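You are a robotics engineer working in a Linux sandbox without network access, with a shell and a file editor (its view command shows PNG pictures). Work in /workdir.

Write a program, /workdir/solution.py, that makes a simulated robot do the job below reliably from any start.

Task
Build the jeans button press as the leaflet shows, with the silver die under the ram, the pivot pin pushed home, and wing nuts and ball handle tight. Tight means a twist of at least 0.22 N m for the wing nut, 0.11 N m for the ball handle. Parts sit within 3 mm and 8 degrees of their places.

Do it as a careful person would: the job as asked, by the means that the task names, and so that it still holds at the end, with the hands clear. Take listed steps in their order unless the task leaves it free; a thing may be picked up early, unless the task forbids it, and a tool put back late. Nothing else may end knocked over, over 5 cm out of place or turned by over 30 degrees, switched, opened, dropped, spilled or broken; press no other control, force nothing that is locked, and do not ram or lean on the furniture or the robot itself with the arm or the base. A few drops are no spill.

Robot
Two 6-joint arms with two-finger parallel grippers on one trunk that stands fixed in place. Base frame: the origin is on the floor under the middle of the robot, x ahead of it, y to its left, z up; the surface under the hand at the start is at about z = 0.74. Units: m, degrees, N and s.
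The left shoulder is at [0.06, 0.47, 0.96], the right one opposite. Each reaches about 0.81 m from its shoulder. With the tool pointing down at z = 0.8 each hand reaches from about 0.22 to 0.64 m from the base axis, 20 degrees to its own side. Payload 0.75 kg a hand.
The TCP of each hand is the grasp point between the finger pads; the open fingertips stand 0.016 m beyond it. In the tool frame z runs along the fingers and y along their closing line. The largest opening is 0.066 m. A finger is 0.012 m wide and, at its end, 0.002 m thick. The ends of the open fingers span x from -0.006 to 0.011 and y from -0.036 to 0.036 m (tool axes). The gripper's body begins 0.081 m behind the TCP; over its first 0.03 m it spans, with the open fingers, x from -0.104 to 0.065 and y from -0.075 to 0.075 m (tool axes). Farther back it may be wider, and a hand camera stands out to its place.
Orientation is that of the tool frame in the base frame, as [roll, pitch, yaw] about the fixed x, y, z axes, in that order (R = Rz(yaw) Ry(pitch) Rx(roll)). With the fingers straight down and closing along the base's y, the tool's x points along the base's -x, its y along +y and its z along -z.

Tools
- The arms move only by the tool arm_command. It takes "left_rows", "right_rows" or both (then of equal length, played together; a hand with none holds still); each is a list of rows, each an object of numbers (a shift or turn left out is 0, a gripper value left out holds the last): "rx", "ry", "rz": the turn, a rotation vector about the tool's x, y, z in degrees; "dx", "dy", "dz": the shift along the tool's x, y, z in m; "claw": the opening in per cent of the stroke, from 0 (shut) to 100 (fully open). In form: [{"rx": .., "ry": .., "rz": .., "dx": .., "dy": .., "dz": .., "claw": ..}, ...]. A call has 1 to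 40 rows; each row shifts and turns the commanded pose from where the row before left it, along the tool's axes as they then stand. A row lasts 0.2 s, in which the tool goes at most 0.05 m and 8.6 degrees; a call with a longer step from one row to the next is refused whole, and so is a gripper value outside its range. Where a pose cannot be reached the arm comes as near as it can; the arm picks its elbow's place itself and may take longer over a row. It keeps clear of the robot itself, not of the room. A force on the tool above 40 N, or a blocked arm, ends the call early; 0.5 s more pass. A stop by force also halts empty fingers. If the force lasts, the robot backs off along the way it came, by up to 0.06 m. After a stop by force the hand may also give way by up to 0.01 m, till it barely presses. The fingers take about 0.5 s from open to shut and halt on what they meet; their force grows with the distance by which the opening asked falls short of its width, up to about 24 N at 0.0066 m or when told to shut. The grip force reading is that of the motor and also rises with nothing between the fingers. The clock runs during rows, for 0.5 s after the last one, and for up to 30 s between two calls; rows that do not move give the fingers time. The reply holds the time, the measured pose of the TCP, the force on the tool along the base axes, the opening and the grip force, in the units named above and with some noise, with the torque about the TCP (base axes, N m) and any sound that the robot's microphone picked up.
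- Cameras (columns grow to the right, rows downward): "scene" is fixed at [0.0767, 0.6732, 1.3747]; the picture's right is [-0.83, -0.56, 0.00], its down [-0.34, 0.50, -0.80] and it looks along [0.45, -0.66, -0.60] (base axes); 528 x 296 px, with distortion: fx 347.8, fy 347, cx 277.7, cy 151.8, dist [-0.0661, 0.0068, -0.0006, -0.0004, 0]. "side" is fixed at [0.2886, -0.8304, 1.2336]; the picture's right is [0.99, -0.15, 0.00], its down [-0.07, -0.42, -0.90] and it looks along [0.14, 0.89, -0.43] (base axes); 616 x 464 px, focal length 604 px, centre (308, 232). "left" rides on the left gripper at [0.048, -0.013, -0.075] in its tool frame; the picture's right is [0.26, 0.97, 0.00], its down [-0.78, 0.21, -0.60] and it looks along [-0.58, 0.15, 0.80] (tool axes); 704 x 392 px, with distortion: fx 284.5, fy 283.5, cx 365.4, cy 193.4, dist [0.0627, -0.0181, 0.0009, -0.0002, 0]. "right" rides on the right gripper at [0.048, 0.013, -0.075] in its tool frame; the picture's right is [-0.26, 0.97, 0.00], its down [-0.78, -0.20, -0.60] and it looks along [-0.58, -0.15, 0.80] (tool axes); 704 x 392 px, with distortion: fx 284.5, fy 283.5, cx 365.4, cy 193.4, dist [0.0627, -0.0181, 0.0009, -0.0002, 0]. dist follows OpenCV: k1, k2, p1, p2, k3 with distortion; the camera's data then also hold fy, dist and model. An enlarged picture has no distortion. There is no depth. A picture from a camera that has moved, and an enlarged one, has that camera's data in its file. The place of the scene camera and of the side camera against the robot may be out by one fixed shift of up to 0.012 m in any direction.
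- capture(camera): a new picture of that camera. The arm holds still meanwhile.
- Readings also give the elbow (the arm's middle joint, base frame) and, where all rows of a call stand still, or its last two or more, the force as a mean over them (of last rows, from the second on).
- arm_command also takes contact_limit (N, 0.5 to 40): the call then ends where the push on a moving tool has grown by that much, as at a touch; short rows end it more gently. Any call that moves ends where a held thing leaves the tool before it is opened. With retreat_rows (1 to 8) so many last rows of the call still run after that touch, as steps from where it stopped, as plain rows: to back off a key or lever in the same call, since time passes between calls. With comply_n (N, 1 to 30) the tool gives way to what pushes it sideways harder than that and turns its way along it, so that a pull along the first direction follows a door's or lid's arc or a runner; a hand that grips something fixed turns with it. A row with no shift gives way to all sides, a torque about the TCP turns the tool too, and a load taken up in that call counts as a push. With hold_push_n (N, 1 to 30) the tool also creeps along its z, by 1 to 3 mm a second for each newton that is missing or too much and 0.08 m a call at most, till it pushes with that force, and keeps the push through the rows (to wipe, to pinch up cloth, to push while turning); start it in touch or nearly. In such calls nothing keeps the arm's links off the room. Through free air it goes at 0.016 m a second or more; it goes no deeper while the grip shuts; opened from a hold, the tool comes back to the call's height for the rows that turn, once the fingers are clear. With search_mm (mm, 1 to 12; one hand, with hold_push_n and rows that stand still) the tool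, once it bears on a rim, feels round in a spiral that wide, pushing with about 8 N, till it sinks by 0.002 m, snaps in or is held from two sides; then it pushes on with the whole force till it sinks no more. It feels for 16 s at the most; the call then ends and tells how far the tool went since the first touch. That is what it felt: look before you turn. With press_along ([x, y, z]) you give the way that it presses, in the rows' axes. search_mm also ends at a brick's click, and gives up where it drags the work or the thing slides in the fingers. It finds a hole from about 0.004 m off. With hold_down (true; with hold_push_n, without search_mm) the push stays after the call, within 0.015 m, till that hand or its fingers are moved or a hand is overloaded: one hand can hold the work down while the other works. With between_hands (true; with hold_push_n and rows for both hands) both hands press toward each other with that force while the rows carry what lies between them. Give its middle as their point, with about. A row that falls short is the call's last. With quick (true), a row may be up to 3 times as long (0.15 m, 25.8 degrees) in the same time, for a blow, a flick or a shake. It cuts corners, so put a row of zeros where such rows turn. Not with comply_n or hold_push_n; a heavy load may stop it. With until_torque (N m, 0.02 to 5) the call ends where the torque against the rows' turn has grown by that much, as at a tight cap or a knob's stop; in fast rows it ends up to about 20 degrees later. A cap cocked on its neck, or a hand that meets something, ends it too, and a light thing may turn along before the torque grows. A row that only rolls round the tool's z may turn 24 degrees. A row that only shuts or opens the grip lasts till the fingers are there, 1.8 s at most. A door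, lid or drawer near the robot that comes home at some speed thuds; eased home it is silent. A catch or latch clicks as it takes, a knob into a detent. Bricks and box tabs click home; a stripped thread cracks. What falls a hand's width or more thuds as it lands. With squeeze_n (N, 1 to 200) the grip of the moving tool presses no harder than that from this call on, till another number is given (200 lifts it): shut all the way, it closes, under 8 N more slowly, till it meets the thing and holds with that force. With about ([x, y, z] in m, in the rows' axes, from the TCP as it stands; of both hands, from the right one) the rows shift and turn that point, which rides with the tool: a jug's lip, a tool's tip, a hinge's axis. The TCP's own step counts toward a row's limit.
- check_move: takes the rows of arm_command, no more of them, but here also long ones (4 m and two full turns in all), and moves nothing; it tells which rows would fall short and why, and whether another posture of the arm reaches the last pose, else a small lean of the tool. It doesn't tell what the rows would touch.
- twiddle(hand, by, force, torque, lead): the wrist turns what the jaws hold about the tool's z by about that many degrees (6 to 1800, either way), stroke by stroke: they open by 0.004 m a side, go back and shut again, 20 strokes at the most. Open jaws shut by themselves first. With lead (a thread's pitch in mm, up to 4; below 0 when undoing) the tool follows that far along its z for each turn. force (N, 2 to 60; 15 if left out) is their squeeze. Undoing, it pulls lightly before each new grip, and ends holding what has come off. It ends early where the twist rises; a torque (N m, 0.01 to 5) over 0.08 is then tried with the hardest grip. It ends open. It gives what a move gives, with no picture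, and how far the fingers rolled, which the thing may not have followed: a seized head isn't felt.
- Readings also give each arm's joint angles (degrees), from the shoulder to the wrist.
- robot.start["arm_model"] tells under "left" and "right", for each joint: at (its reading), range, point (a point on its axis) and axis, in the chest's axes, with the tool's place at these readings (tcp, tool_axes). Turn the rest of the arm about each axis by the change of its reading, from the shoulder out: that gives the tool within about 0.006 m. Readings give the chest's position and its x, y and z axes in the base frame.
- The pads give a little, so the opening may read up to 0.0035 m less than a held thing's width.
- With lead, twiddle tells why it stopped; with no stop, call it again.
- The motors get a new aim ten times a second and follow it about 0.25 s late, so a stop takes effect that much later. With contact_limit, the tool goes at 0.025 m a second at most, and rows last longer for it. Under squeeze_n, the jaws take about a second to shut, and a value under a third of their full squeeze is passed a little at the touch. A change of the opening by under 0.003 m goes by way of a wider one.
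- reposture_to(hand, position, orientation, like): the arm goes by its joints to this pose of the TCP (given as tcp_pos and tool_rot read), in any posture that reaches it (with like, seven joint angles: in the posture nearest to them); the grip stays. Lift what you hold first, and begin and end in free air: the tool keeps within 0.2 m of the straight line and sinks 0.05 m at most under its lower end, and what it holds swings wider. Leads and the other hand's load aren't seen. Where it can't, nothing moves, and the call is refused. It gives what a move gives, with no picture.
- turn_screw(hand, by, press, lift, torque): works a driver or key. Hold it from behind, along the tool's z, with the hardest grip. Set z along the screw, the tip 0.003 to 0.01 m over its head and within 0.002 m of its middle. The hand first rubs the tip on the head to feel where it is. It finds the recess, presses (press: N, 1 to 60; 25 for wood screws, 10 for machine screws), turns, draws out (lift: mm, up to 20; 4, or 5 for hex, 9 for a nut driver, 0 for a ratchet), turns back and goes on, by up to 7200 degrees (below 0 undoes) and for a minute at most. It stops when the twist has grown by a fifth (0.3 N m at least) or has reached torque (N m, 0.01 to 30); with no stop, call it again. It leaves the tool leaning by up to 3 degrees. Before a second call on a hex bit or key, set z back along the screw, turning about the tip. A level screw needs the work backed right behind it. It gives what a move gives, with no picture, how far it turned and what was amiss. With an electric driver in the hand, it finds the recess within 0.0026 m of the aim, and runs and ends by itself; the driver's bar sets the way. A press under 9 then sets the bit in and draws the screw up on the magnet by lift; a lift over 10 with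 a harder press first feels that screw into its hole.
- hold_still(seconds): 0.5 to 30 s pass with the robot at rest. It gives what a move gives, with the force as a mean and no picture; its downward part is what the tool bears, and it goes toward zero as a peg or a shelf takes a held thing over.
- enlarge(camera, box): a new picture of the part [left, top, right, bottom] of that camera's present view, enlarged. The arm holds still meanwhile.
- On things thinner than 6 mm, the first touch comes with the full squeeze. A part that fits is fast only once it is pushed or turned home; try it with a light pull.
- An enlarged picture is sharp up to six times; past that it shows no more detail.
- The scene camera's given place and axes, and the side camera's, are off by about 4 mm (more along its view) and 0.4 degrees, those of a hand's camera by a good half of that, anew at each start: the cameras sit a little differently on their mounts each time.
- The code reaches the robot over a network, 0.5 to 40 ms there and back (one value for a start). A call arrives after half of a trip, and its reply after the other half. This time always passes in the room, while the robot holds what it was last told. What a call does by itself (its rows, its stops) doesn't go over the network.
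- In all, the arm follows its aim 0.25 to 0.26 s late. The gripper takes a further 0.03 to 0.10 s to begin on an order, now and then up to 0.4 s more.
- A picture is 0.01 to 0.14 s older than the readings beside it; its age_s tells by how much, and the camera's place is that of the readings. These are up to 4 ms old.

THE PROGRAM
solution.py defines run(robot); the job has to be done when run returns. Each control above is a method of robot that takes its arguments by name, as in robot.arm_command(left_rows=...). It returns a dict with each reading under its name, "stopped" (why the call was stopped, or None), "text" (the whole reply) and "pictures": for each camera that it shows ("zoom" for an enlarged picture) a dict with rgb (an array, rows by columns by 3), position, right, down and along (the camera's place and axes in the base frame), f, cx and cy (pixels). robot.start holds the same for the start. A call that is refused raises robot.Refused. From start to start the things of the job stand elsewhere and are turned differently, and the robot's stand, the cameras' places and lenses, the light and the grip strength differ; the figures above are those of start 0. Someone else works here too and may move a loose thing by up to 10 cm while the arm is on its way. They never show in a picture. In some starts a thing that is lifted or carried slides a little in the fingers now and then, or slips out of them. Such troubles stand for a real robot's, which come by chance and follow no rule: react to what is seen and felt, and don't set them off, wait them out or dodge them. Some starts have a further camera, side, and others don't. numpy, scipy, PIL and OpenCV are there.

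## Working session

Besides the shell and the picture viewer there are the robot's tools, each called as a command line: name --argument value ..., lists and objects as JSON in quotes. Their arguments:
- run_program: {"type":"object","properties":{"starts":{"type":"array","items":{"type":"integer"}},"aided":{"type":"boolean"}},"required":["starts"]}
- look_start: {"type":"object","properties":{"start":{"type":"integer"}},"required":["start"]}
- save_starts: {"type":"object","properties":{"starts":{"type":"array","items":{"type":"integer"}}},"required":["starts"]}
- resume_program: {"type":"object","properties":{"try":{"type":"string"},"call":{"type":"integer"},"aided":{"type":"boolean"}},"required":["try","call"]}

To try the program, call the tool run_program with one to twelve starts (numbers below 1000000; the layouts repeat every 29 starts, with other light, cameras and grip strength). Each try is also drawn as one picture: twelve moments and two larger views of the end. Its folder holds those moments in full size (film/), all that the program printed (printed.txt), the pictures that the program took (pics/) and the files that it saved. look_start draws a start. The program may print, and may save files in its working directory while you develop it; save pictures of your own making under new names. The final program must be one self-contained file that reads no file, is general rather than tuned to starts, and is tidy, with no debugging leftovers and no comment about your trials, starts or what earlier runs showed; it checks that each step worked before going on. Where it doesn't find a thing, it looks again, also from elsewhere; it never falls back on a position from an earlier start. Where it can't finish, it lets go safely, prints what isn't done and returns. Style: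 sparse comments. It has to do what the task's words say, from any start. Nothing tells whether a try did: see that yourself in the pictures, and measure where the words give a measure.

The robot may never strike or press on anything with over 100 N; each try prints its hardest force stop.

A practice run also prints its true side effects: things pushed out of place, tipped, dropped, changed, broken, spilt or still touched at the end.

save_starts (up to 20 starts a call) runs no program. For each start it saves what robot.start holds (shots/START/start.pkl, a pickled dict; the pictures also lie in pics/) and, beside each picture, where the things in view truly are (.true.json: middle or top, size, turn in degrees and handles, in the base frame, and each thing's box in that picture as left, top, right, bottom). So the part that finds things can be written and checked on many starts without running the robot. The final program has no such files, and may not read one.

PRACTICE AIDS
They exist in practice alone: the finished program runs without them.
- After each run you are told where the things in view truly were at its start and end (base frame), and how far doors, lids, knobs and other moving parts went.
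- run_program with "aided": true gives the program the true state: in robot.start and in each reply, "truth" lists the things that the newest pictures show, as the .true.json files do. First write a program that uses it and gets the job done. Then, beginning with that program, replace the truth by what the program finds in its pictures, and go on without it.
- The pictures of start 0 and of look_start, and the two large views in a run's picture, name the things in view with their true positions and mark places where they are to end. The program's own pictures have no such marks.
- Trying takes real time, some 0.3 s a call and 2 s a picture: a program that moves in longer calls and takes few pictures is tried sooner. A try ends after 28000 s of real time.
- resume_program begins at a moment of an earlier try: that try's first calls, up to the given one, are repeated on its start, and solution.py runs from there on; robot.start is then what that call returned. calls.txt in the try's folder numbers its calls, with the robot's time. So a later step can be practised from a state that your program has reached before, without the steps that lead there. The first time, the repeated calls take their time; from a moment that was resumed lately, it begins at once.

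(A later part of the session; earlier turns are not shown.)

View /workdir/tmp/m.png

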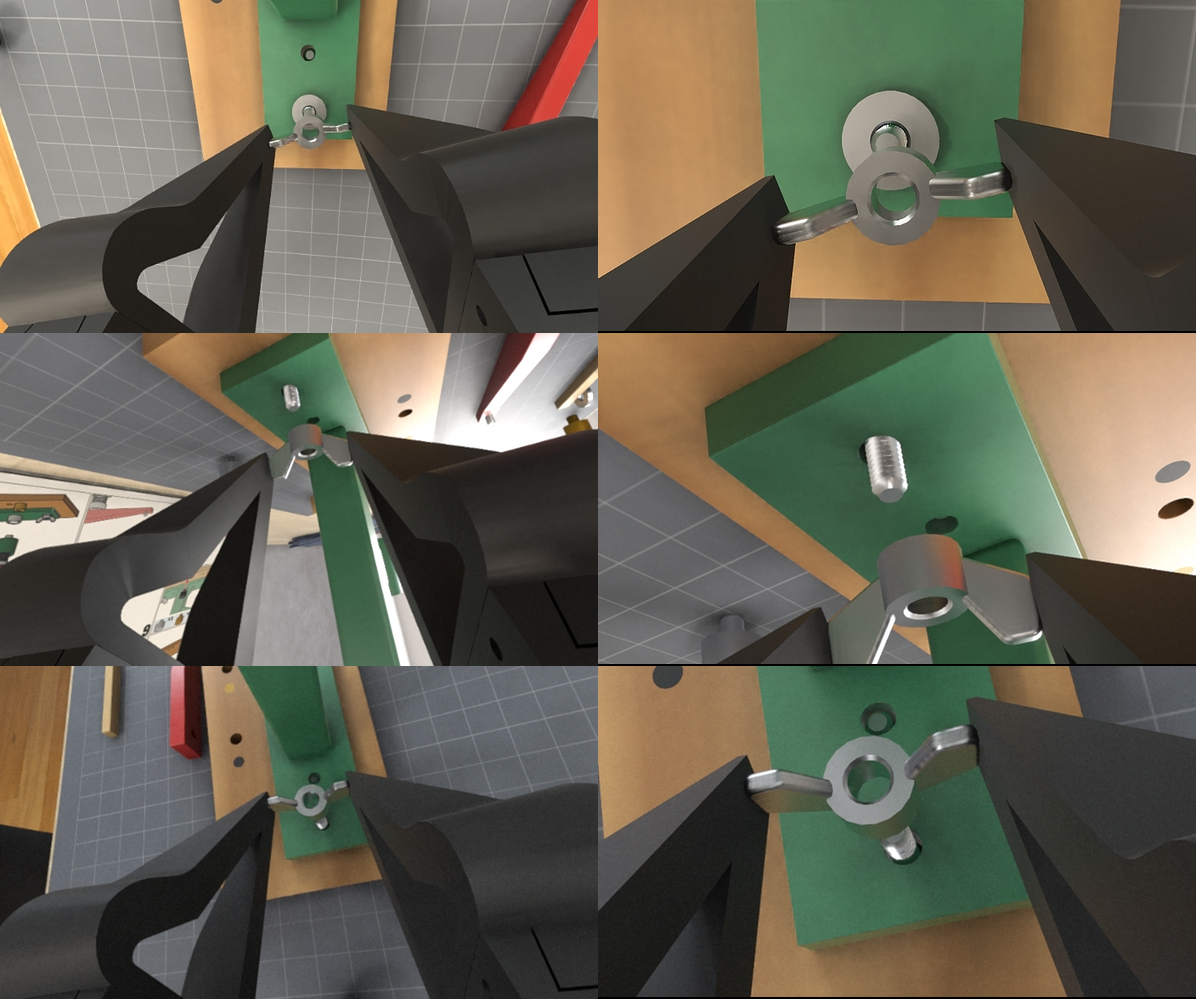

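```bash
cd /workdir && ls && wc -l src/*.py exp/aided.py exp/e26.py
```

```text
an1.py
an2.py
an3.py
an4.py
an5.py
an6.py
b1.py
c1.py
c2.py
c3.py
c4.py
d1.py
d2.py
exp
exp_old
f1.py
f2.py
f3.py
g1.py
g2.py
g3.py
j1.py
j2.py
j3.py
k1.py
k2.py
k3.py
k4.py
k5.py
k6.py
lay.py
lg.py
m2.py
m3.py
m4.py
m5.py
m6.py
m7.py
meas.py
mk.sh
mont.py
o1.py
ov.py
ov2.py
p1.py
p2.py
p3.py
pics
pk.py
plot.py
rf.py
runs
sec.py
shots
solution.py
src
start0
tmp
tools.py
   328 src/arm.py
   159 src/cam.py
    89 src/devlog.py
    83 src/fit.py
   481 src/job.py
   128 src/kin.py
   311 src/plan.py
   196 src/scene.py
   148 src/shapes.py
    49 exp/aided.py
    35 exp/e26.py
  2007 total
```

```bash
cd /workdir && cat src/kin.py src/cam.py src/shapes.py
```

```text
import functools
import itertools
import math

import numpy as np
import cv2
from scipy.spatial import ConvexHull, cKDTree
from scipy.spatial.transform import Rotation

UP = np.array([0.0, 0.0, 1.0])
DEG = math.pi / 180
BOARD_Z, TABLE_Z, GRID = 0.746, 0.740, 0.02
STROKE = 0.066


def unit(v):
    v = np.asarray(v, float)
    return v / max(np.linalg.norm(v), 1e-12)


def rot(v):
    return cv2.Rodrigues(np.asarray(v, float))[0]


def rotvec(R):
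    return Rotation.from_matrix(R).as_rotvec()


def rot_y(a):
    c, s = math.cos(a), math.sin(a)
    return np.array([[c, 0, s], [0, 1, 0], [-s, 0, c]])


def rot_z(a):
    c, s = math.cos(a), math.sin(a)
    return np.array([[c, -s, 0], [s, c, 0], [0, 0, 1]])


def pose(R=None, p=(0, 0, 0)):
    T = np.eye(4)
    if R is not None:
        T[:3, :3] = R
    T[:3, 3] = p
    return T


def inv(T):
    return pose(T[:3, :3].T, -T[:3, :3].T @ T[:3, 3])


def apply(T, P):
    return np.asarray(P, float) @ T[:3, :3].T + T[:3, 3]


def shifted(T, d):
    return pose(T[:3, :3], T[:3, 3] + np.asarray(d, float))


def at(T, x, y, z, R=None):
    return T @ pose(R, np.array([x, y, z]) / 1000)


def wrap(a):
    return (a + math.pi) % (2 * math.pi) - math.pi


def tool_axes(yaw, tilt, roll=0.0):
    """Fingers down, leaning by tilt so that they point toward yaw."""
    return rot_z(yaw) @ rot_y(math.pi - tilt) @ rot_z(roll)


def angle_between(A, B):
    return math.acos(max(-1.0, min(1.0, (np.sum(A[:3, :3] * B[:3, :3]) - 1) / 2)))


def between(A, B, share):
    return pose(A[:3, :3] @ rot(rotvec(A[:3, :3].T @ B[:3, :3]) * share), A[:3, 3] + (B[:3, 3] - A[:3, 3]) * share)


def turned(T, centre, turn):
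    R = rot(turn)
    return pose(R, centre - R @ centre) @ T


def matched(T, other):
    """T, spun about its own z to be as like the other pose as it can."""
    M = T[:3, :3].T @ other[:3, :3]
    return T @ pose(rot_z(math.atan2(M[1, 0] - M[0, 1], M[0, 0] + M[1, 1])))


class Chain:
    UPPER, FORE, HAND, CRANK = 0.3059, 0.300, 0.1997, 11.31 * DEG
    LOW = np.radians([-150, -95, 11.31, -172, -103, -173])
    HIGH = np.radians([150, 70, 170, 172, 124, 173])

    def __init__(self, shoulder):
        self.shoulder = np.asarray(shoulder, float)

    def frames(self, q):
        A = rot_z(q[0])
        elbow = self.shoulder + A @ rot_y(q[1] + self.CRANK)[:, 2] * self.UPPER
        F = A @ rot_y(q[1] + q[2])
        wrist = elbow + F[:, 2] * self.FORE
        G = F @ rot_z(q[3])
        R = G @ rot_y(q[4]) @ rot_z(q[5])
        axes = np.array([UP, A[:, 1], A[:, 1], F[:, 2], G[:, 1], R[:, 2]])
        points = np.array([self.shoulder, self.shoulder, elbow, wrist, wrist, wrist])
        return pose(R, wrist + R[:, 2] * self.HAND), axes, points

    def fk(self, q):
        return self.frames(q)[0]

    def solve(self, T, near=None):
        """Elbow-up joint angles for one pose or many, and the wrist's distance from the shoulder."""
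        w = T[..., :3, 3] - T[..., :3, 2] * self.HAND - self.shoulder
        stretch = np.linalg.norm(w, axis=-1)
        a, b, d = self.UPPER, self.FORE, np.clip(stretch, 0.1, 0.605)
        lean = np.arctan2(np.hypot(w[..., 0], w[..., 1]), w[..., 2])
        q0 = np.arctan2(w[..., 1], w[..., 0])
        q1 = lean - np.arccos((a * a + d * d - b * b) / (2 * a * d)) - self.CRANK
        q2 = np.pi - np.arccos((a * a + b * b - d * d) / (2 * a * b)) + self.CRANK
        c0, s0, c, s = (f(q)[..., None] for q in (q0, q1 + q2) for f in (np.cos, np.sin))
        out, side, up = c0 * T[..., 0, :3] + s0 * T[..., 1, :3], c0 * T[..., 1, :3] - s0 * T[..., 0, :3], T[..., 2, :3]
        under, along = c * out - s * up, s * out + c * up
        q3, q5 = np.arctan2(side[..., 2], under[..., 2]), np.arctan2(along[..., 1], -along[..., 0])
        q4 = np.arccos(np.clip(along[..., 2], -1, 1))
        flip = np.abs(q3 * 0.75 if near is None else wrap(q3 - near[3])) > np.pi / 2
        return np.stack([q0, q1, q2, wrap(q3 + np.pi * flip), q4 * (1 - 2 * flip), wrap(q5 + np.pi * flip)], -1), stretch


class View:
    """A picture with its lens; T takes camera coordinates to the world."""

    def __init__(self, pic):
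        self.rgb = np.asarray(pic['rgb'])
        self.h, self.w = self.rgb.shape[:2]
        self.f = np.array([pic['f'], pic.get('fy', pic['f'])], float)
        self.c = np.array([pic['cx'], pic['cy']], float) - 0.5
        self.dist = np.array(pic.get('dist', [0] * 5), float)
        u, _, vt = np.linalg.svd(np.column_stack([pic['right'], pic['down'], pic['along']]))
        self.told = pose(u @ vt, pic['position'])
        self.T = self.told.copy()
        self.blockers = []
        self._blurred = {}

    def blurred(self, sigma):
        sigma = round(2 ** (round(2 * math.log2(sigma)) / 2), 2)
        if sigma not in self._blurred:
            self._blurred[sigma] = cv2.GaussianBlur(self.rgb.astype(np.float32), (0, 0), sigma)
        return self._blurred[sigma]

    def _warp(self, n):
        k1, k2, p1, p2, k3 = self.dist
        x, y = n[..., 0], n[..., 1]
        r = np.minimum(x * x + y * y, 2.6)
        g = 1 + r * (k1 + r * (k2 + r * k3))
        return np.stack([x * g + 2 * p1 * x * y + p2 * (r + 2 * x * x),
                         y * g + p1 * (r + 2 * y * y) + 2 * p2 * x * y], -1)

    def pixels(self, C):
        n = C[..., :2] / np.maximum(C[..., 2:], 1e-4)
        return (self._warp(n) if self.dist.any() else n) * self.f + self.c

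    def project(self, P):
        return self.pixels((np.asarray(P, float) - self.T[:3, 3]) @ self.T[:3, :3])

    def normalised(self, px):
        d = (np.asarray(px, float) - self.c) / self.f
        n = d
        for _ in range(8 if self.dist.any() else 0):
            n = n + d - self._warp(n)
        return np.concatenate([n, np.ones_like(n[..., :1])], -1)

    def on_level(self, px, z):
        d = self.normalised(px) @ self.T[:3, :3].T
        return self.T[:3, 3] + d * ((z - self.T[2, 3]) / np.minimum(d[..., 2:], -1e-6))

    def inside(self, px, margin=0):
        return ((px[..., 0] >= margin) & (px[..., 0] <= self.w - 1 - margin)
                & (px[..., 1] >= margin) & (px[..., 1] <= self.h - 1 - margin))


def sample(img, px):
    px = np.asarray(px, np.float32)
    flat = px.reshape(-1, 2)
    pad = -len(flat) % 256
    flat = np.concatenate([flat, np.zeros((pad, 2), np.float32)]).reshape(-1, 256, 2)
    if not len(flat):
        return np.zeros(px.shape[:-1] + img.shape[2:], img.dtype)
    out = cv2.remap(img, flat, None, cv2.INTER_LINEAR, borderMode=cv2.BORDER_REPLICATE)
    out = out.reshape((-1,) + img.shape[2:])
    return out[:len(out) - pad].reshape(px.shape[:-1] + img.shape[2:])


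def grid_marks(view, sigma=1.0):
    """Points on thin pale lines over an even grey ground, and the lines' directions."""
    col = cv2.GaussianBlur(view.rgb.astype(np.float32), (0, 0), sigma)
    g = np.log(col.mean(2) + 8)
    xx, yy = cv2.Sobel(g, -1, 2, 0, ksize=3) / 4, cv2.Sobel(g, -1, 0, 2, ksize=3) / 4
    xy = cv2.Sobel(g, -1, 1, 1, ksize=3) / 4
    strength = np.hypot((xx - yy) / 2, xy) - (xx + yy) / 2
    a, b = cv2.GaussianBlur((yy - xx) / 2, (0, 0), 2), cv2.GaussianBlur(-xy, (0, 0), 2)
    v, u = np.nonzero((strength > 0.008) & (np.hypot(a, b) > 0.0018))
    angle = np.arctan2(b[v, u], a[v, u]) / 2
    n = np.column_stack([np.cos(angle), np.sin(angle)])
    p = np.column_stack([u, v]).astype(float)
    lo, mid, hi = sample(strength, p - n), strength[v, u], sample(strength, p + n)
    keep = (mid > lo) & (mid >= hi) & view.inside(p, 5)
    p, n = p[keep], n[keep]
    p = p + n * (0.5 * (lo - hi) / np.minimum(lo - 2 * mid + hi, -1e-9))[keep, None]
    one, two, top = sample(col, p - 3.5 * sigma * n), sample(col, p + 3.5 * sigma * n), sample(col, p)
    level = one.mean(1) + 5
    keep = ((np.abs(one - two).max(1) < 0.1 * level) & (np.ptp(one, axis=1) < 0.42 * level)
            & (one[:, 0] < 1.17 * one[:, 2]) & (level > 35) & (level < 215) & (top.mean(1) < 1.6 * level))
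    return p[keep], np.column_stack([-n[keep, 1], n[keep, 0]])


def level_by_grid(view, p, t, R):
    """Turns R till the marks' directions run along the world's x and y."""
    n = np.cross(view.normalised(p), view.normalised(p + t))
    n /= np.linalg.norm(n, axis=1, keepdims=True)
    for width in (0.2, 0.14, 0.1, 0.07, 0.05, 0.04, 0.03, 0.03):
        m = n @ R.T
        axis = (np.abs(m[:, 1]) < np.abs(m[:, 0])).astype(int)
        r = m[np.arange(len(m)), axis]
        J = np.cross(m, np.eye(3)[axis])
        w = 1 / (1 + (r / width) ** 2) ** 2
        R = rot(-np.linalg.solve((J.T * w) @ J + 0.5 * np.eye(3), J.T @ (w * r))) @ R
    return R, 1 - axis, np.abs(r) < 0.09


def grid_residuals(T, rays, across, focal):
    """Distance in pixels of each mark from the nearest grid line, and its change with the pose."""
    d = rays @ T[:3, :3].T
    hit = T[:3, 3] + d * ((BOARD_Z - T[2, 3]) / np.minimum(d[:, 2:], -1e-3))
    i = np.arange(len(d))
    line = np.round(hit[i, across] / GRID) * GRID
    foot = hit.copy()
    foot[i, across] = line
    arm = foot - T[:3, 3]
    n = np.cross(arm, np.eye(3)[1 - across])
    n /= np.linalg.norm(n, axis=1, keepdims=True)
    dist = np.linalg.norm(arm, axis=1)
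    e = d / np.linalg.norm(d, axis=1, keepdims=True)
    r = focal * np.sum(n * e, 1)
    J = focal * np.hstack([n / dist[:, None], np.cross(e, n)])
    spacing = focal * GRID * np.abs(n[i, across]) / dist
    return r, J, spacing


def nudge(T, x):
    return pose(rot(x[3:]) @ T[:3, :3], T[:3, 3] + x[:3])


def fit_grid(view, T, spread=0.1):
    """The camera's pose over the board's grid, up to whole squares, and its information matrix."""
    p, t = grid_marks(view)
    ray = view.normalised(p) @ T[:3, :3].T
    keep = ray[:, 2] < -0.35 * np.linalg.norm(ray, axis=1)
    p, t = p[keep], t[keep]
    if len(p) < 200:
        return None
    R, across, good = level_by_grid(view, p, t, T[:3, :3])
    rays, across = view.normalised(p[good]), across[good]
    if min(np.sum(across == 0), np.sum(across == 1)) < 60:
        return None
    d = rays @ R.T
    slope = d[:, :2] / -d[:, 2:]
    centre = np.median(slope, 0)
    weight = np.exp(-np.sum((slope - centre) ** 2, 1) / (2 * (0.07 / (T[2, 3] - BOARD_Z)) ** 2))
    heights = (T[2, 3] - BOARD_Z) * np.exp(np.linspace(-spread, spread, 41))
    sums = [np.exp(2j * np.pi / GRID * np.outer(heights, slope[across == k, k])) @ weight[across == k] for k in (0, 1)]
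    best = np.argmax(np.abs(sums[0]) + np.abs(sums[1]))
    place = np.array([-np.angle(sums[k][best]) * GRID / (2 * np.pi) for k in (0, 1)])
    T = pose(R, [*place, BOARD_Z + heights[best]])
    apart = np.linalg.norm(slope - centre, axis=1) * heights[best]
    for radius, width in ((0.06, 0.2), (0.08, 0.15), (0.12, 0.12), (0.18, 0.1), (0.3, 0.06), (0.5, 0.04), (0.5, 0.03)):
        r, J, spacing = grid_residuals(T, rays, across, view.f[0])
        scale = np.maximum(width * spacing, 0.4) if radius < 0.3 else np.clip(width * spacing, 0.4, 1.0)
        w = (spacing > 6) / (1 + (r / scale) ** 2) ** 2 / (1 + (apart / radius) ** 6)
        H = (J.T * w) @ J
        T = nudge(T, -np.linalg.solve(H + np.diag([1e3] * 3 + [3e3] * 3), J.T @ (w * r)))
    r, J, spacing = grid_residuals(T, rays, across, view.f[0])
    near = (np.abs(r) < 0.8) & (spacing > 6)
    if min(np.sum(near & (across == k)) for k in (0, 1)) < 60 or near.sum() < 0.55 * np.sum(spacing > 6):
        return None
    return T, H


class Solid:
    """A convex body, given by its corners in mm."""

    def __init__(self, corners):
        P = self.corners = np.asarray(corners, float) / 1000
        hull = ConvexHull(P)
        eq = hull.equations
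        self.planes = eq[np.unique(np.round(eq * [1, 1, 1, 100], 3), axis=0, return_index=True)[1]]
        face, k = np.nonzero(hull.neighbors > np.arange(len(eq))[:, None])
        edges = np.stack([P[hull.simplices[face, (k + 1) % 3]], P[hull.simplices[face, (k + 2) % 3]],
                          eq[face, :3], eq[hull.neighbors[face, k], :3]], 1)
        self.edges = edges[np.sum(edges[:, 2] * edges[:, 3], 1) < 0.99999]
        self.triangles = P[hull.simplices]


def box(x0, x1, y0, y1, z0, z1):
    return Solid([(x, y, z) for x in (x0, x1) for y in (y0, y1) for z in (z0, z1)])


def slab(outline, y0, y1):
    return Solid([(x, y, z) for x, z in outline for y in (y0, y1)])


def lathe(profile, x=0, y=0, sides=24):
    turn = np.arange(sides) * 2 * np.pi / sides
    return Solid([(x + r * math.cos(a), y + r * math.sin(a), z) for r, z in profile for a in turn])


def ring(centre, diameter, normal=UP):
    """The rim of a hole or a mark on a flat face, as edges."""
    normal = unit(normal)
    u = unit(np.cross(normal, [0.9, 0.1, 0.3]))
    turn = np.linspace(0, 2 * np.pi, 25)[:, None]
    P = (centre + diameter / 2 * (np.cos(turn) * u + np.sin(turn) * np.cross(normal, u))) / 1000
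    return np.stack([P[:-1], P[1:], np.tile(normal, (24, 1)), np.tile(normal, (24, 1))], 1)


class Shape:
    """Convex bodies joined to one thing."""

    def __init__(self, solids, rings=()):
        self.solids, self.rings = solids, list(rings)
        self.planes = np.vstack([s.planes for s in solids])
        self.firsts = np.cumsum([0] + [len(s.planes) for s in solids[:-1]])
        self.edges = np.vstack([s.edges for s in solids] + list(rings))
        bend = np.sum(self.edges[:, 2] * self.edges[:, 3], 1)
        self.sharp = (bend < 0.8) | (bend > 0.999999)
        self.corners = np.vstack([s.corners for s in solids])
        self.middle = (self.corners.min(0) + self.corners.max(0)) / 2
        self.radius = np.linalg.norm(self.corners - self.middle, axis=1).max()
        self._skin = None

    def gap(self, P):
        """How far points lie outside, at least."""
        return np.maximum.reduceat(P @ self.planes[:, :3].T + self.planes[:, 3], self.firsts, axis=1).min(1)

    def hides(self, P, eye, grow=-0.0002):
        start = P @ self.planes[:, :3].T + self.planes[:, 3] - grow
        fall = start - (self.planes[:, :3] @ eye + self.planes[:, 3] - grow)
        t = start / np.where(np.abs(fall) < 1e-12, 1e-12, fall)
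        enter = np.maximum.reduceat(np.where(fall > -1e-12, t, 0), self.firsts, axis=1)
        leave = np.minimum.reduceat(np.where(fall > -1e-12, 1, t), self.firsts, axis=1)
        return (np.maximum(enter, 0) < np.minimum(leave, 1)).any(1)

    def outline(self, eye, count):
        """Points on the edges that face eye, and the edges' directions."""
        E = self.edges
        front = np.einsum('ijk,ik->ij', E[:, 2:], eye - E[:, 0]) > 0
        E = E[(front[:, 0] != front[:, 1]) | (front[:, 0] & self.sharp)]
        along = E[:, 1] - E[:, 0]
        length = np.linalg.norm(np.cross(along, unit(eye - self.middle)), axis=1) + 1e-9
        ends = np.cumsum(length)
        at = (np.arange(count) + 0.5) * ends[-1] / count
        k = np.searchsorted(ends, at)
        return E[k, 1] - along[k] * ((ends[k] - at) / length[k])[:, None], along[k] / np.linalg.norm(along[k], axis=1, keepdims=True)

    @property
    def skin(self):
        if self._skin is None:
            step = 0.003 if self.radius < 0.06 else 0.005
            points = [self.corners]
            for tri in np.vstack([s.triangles for s in self.solids]):
                n = int(np.linalg.norm(tri - np.roll(tri, 1, 0), axis=1).max() / step) + 1
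                i, j = np.triu_indices(n + 1)
                points.append(np.column_stack([i, j - i, n - j]) / n @ tri)
            points = np.vstack(points)
            self._skin = points[np.unique(np.round(points / step), axis=0, return_index=True)[1]]
        return self._skin


def joined(members):
    """One shape made of several, each with its pose."""
    return Shape([Solid(apply(T, solid.corners) * 1000) for shape, T in members for solid in shape.solids],
                 [np.hstack([apply(T, edges[:, :2]), edges[:, 2:] @ T[:3, :3].T]) for shape, T in members for edges in shape.rings])


def die(radius, recess):
    return Shape([lathe([(3, 0), (3.8, 0.8), (3.8, 9.4)], sides=12), lathe([(radius, 9.4), (radius, 25.4)])],
                 [ring((0, 0, 25.4), recess)] if recess else [])


WING = [(6, 0.5), (7, 0.5), (16.8, 7.7), (16.8, 17.1), (10.9, 17.1), (6, 9)]
SHAPES = {
    'base': Shape([box(-124.8, 124.8, -54.8, 54.8, 0, 20), lathe([(3, 20), (3, 26), (2, 27)], 62, 13, 12)]
                  + [lathe([(3, 20), (3, 38), (2, 39)], x, 13, 12) for x in (-80, 90)],
                  [ring((x, -35, 20), d) for x, d in ((-45, 8.6), (15, 8.6), (-27, 7.9), (33, 7.9))]),
    'frame': Shape([box(-99.9, 99.9, -24, 24, 0, 9.9), box(14.3, 41.7, -13, 13, 9.9, 146),
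                    box(14.3, 41.7, 6.6, 13.4, 146, 170), box(14.3, 41.7, -13.4, -6.6, 146, 170),
                    slab([(0.5, 9.9), (14.3, 9.9), (14.3, 38.5)], -6, 6),
                    slab([(-17, 86), (14.3, 69), (14.3, 111), (-17, 106.7)], -9.5, 9.5), lathe([(16, 76.3), (16, 115)], -30.2)],
                   [ring((x, 0, 9.9), d) for x, d in ((-85, 7), (85, 7), (57, 7), (-30, 8.4))] + [ring((-30.2, 0, 115), 22.8)]
                   + [ring((28, 13.4 * s, 158.2), 6.5, (0, s, 0)) for s in (-1, 1)]),
    'washer': Shape([lathe([(9, 0), (9, 2)])], [ring((0, 0, 2), 7.4), ring((0, 0, 0), 7.4, -UP)]),
    'wing nut': Shape([lathe([(7, 0), (7, 8.9)]), slab(WING, -1.3, 1.3), slab([(-x, z) for x, z in WING], -1.3, 1.3)],
                      [ring((0, 0, 8.9), 6.8), ring((0, 0, 0), 6.8, -UP)]),
    'silver die': die(11, 0),
    'brass die': die(9, 8),
    'black die': die(9, 12),
    'spring': Shape([lathe([(9.2, 0.3), (9.2, 25.3)])], [ring((0, 0, 24.5), 14), ring((0, 0, 1), 14, -UP)]),
    'ram': Shape([lathe([(5, 0), (6, 1), (6, 74)], sides=16), lathe([(11, 74), (11, 85), (10, 86)])]),
    'lever': Shape([slab([(-82, 0), (-82, 7.7), (-62, 7.7), (-62, 0)], -5.8, 5.8),
                    slab([(-62, 0), (-62, 7.7), (18, 19.8), (82, 19.8), (82, 0)], -5.8, 5.8),
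                    lathe([(3, 7.7), (3, 15), (2, 16)], -72, 0, 12)], [ring((68.2, 5.8 * s, 10), 6.5, (0, s, 0)) for s in (-1, 1)]),
    'pin': Shape([lathe([(1.7, 0), (2.9, 2), (2.9, 31)], sides=12), lathe([(9.2, 31), (9.2, 49), (8.2, 50)], sides=6)]),
    'ball': Shape([lathe([(9, 0), (9, 9)]), lathe([(9, 9), (14.7, 14.5), (16, 21.5), (13, 30.2), (6, 35)])], [ring((0, 0, 0), 7, -UP)]),
    'board': Shape([box(-210, 210, -340, 340, -6, 0)]),
    'holders': Shape([box(-164, -156, 30, 110, 0, 8), box(-105, 55, 250, 290, 0, 14), box(93, 127, 183, 217, 0, 30)],
                     [ring((x, 270, 14), 8.6) for x in (-80, -25, 30)] + [ring((110, 200, 30), 13)]),
}


@functools.lru_cache(None)
def fingers(opening):
    """Both fingers in the tool's frame, so many mm apart."""
    blade = [(x, y, 16.5) for x in (-2, 8.5) for y in (0, 2)] + [(x, y, -45) for x in (-17, 23) for y in (3, 24)]
    root = [(x, y, z) for x, z in ((23, -45), (32, -52), (32, -58), (24, -82), (-20, -82), (-22, -58), (-17, -45)) for y in (3, 25)]
    return Shape([Solid([(x, side * (opening / 2 + y), z) for x, y, z in part]) for part in (blade, root) for side in (1, -1)])


@functools.lru_cache(None)
def palm(lens_side):
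    """The gripper's body, wrist and cameras."""
    return Shape([
        box(-24, 26, -75, 75, -112, -81), box(-38, 30, -30, 30, -150, -112), box(-38, 38, -32, 32, -240, -150),
        slab([(26, -86), (44, -76), (55, -72), (66, -84), (55, -99), (26, -96)], 13 * lens_side - 13, 13 * lens_side + 13),
        slab([(-38, -118), (-58, -116), (-94, -99), (-110, -126), (-72, -148), (-38, -142)], -32, 32)])
```

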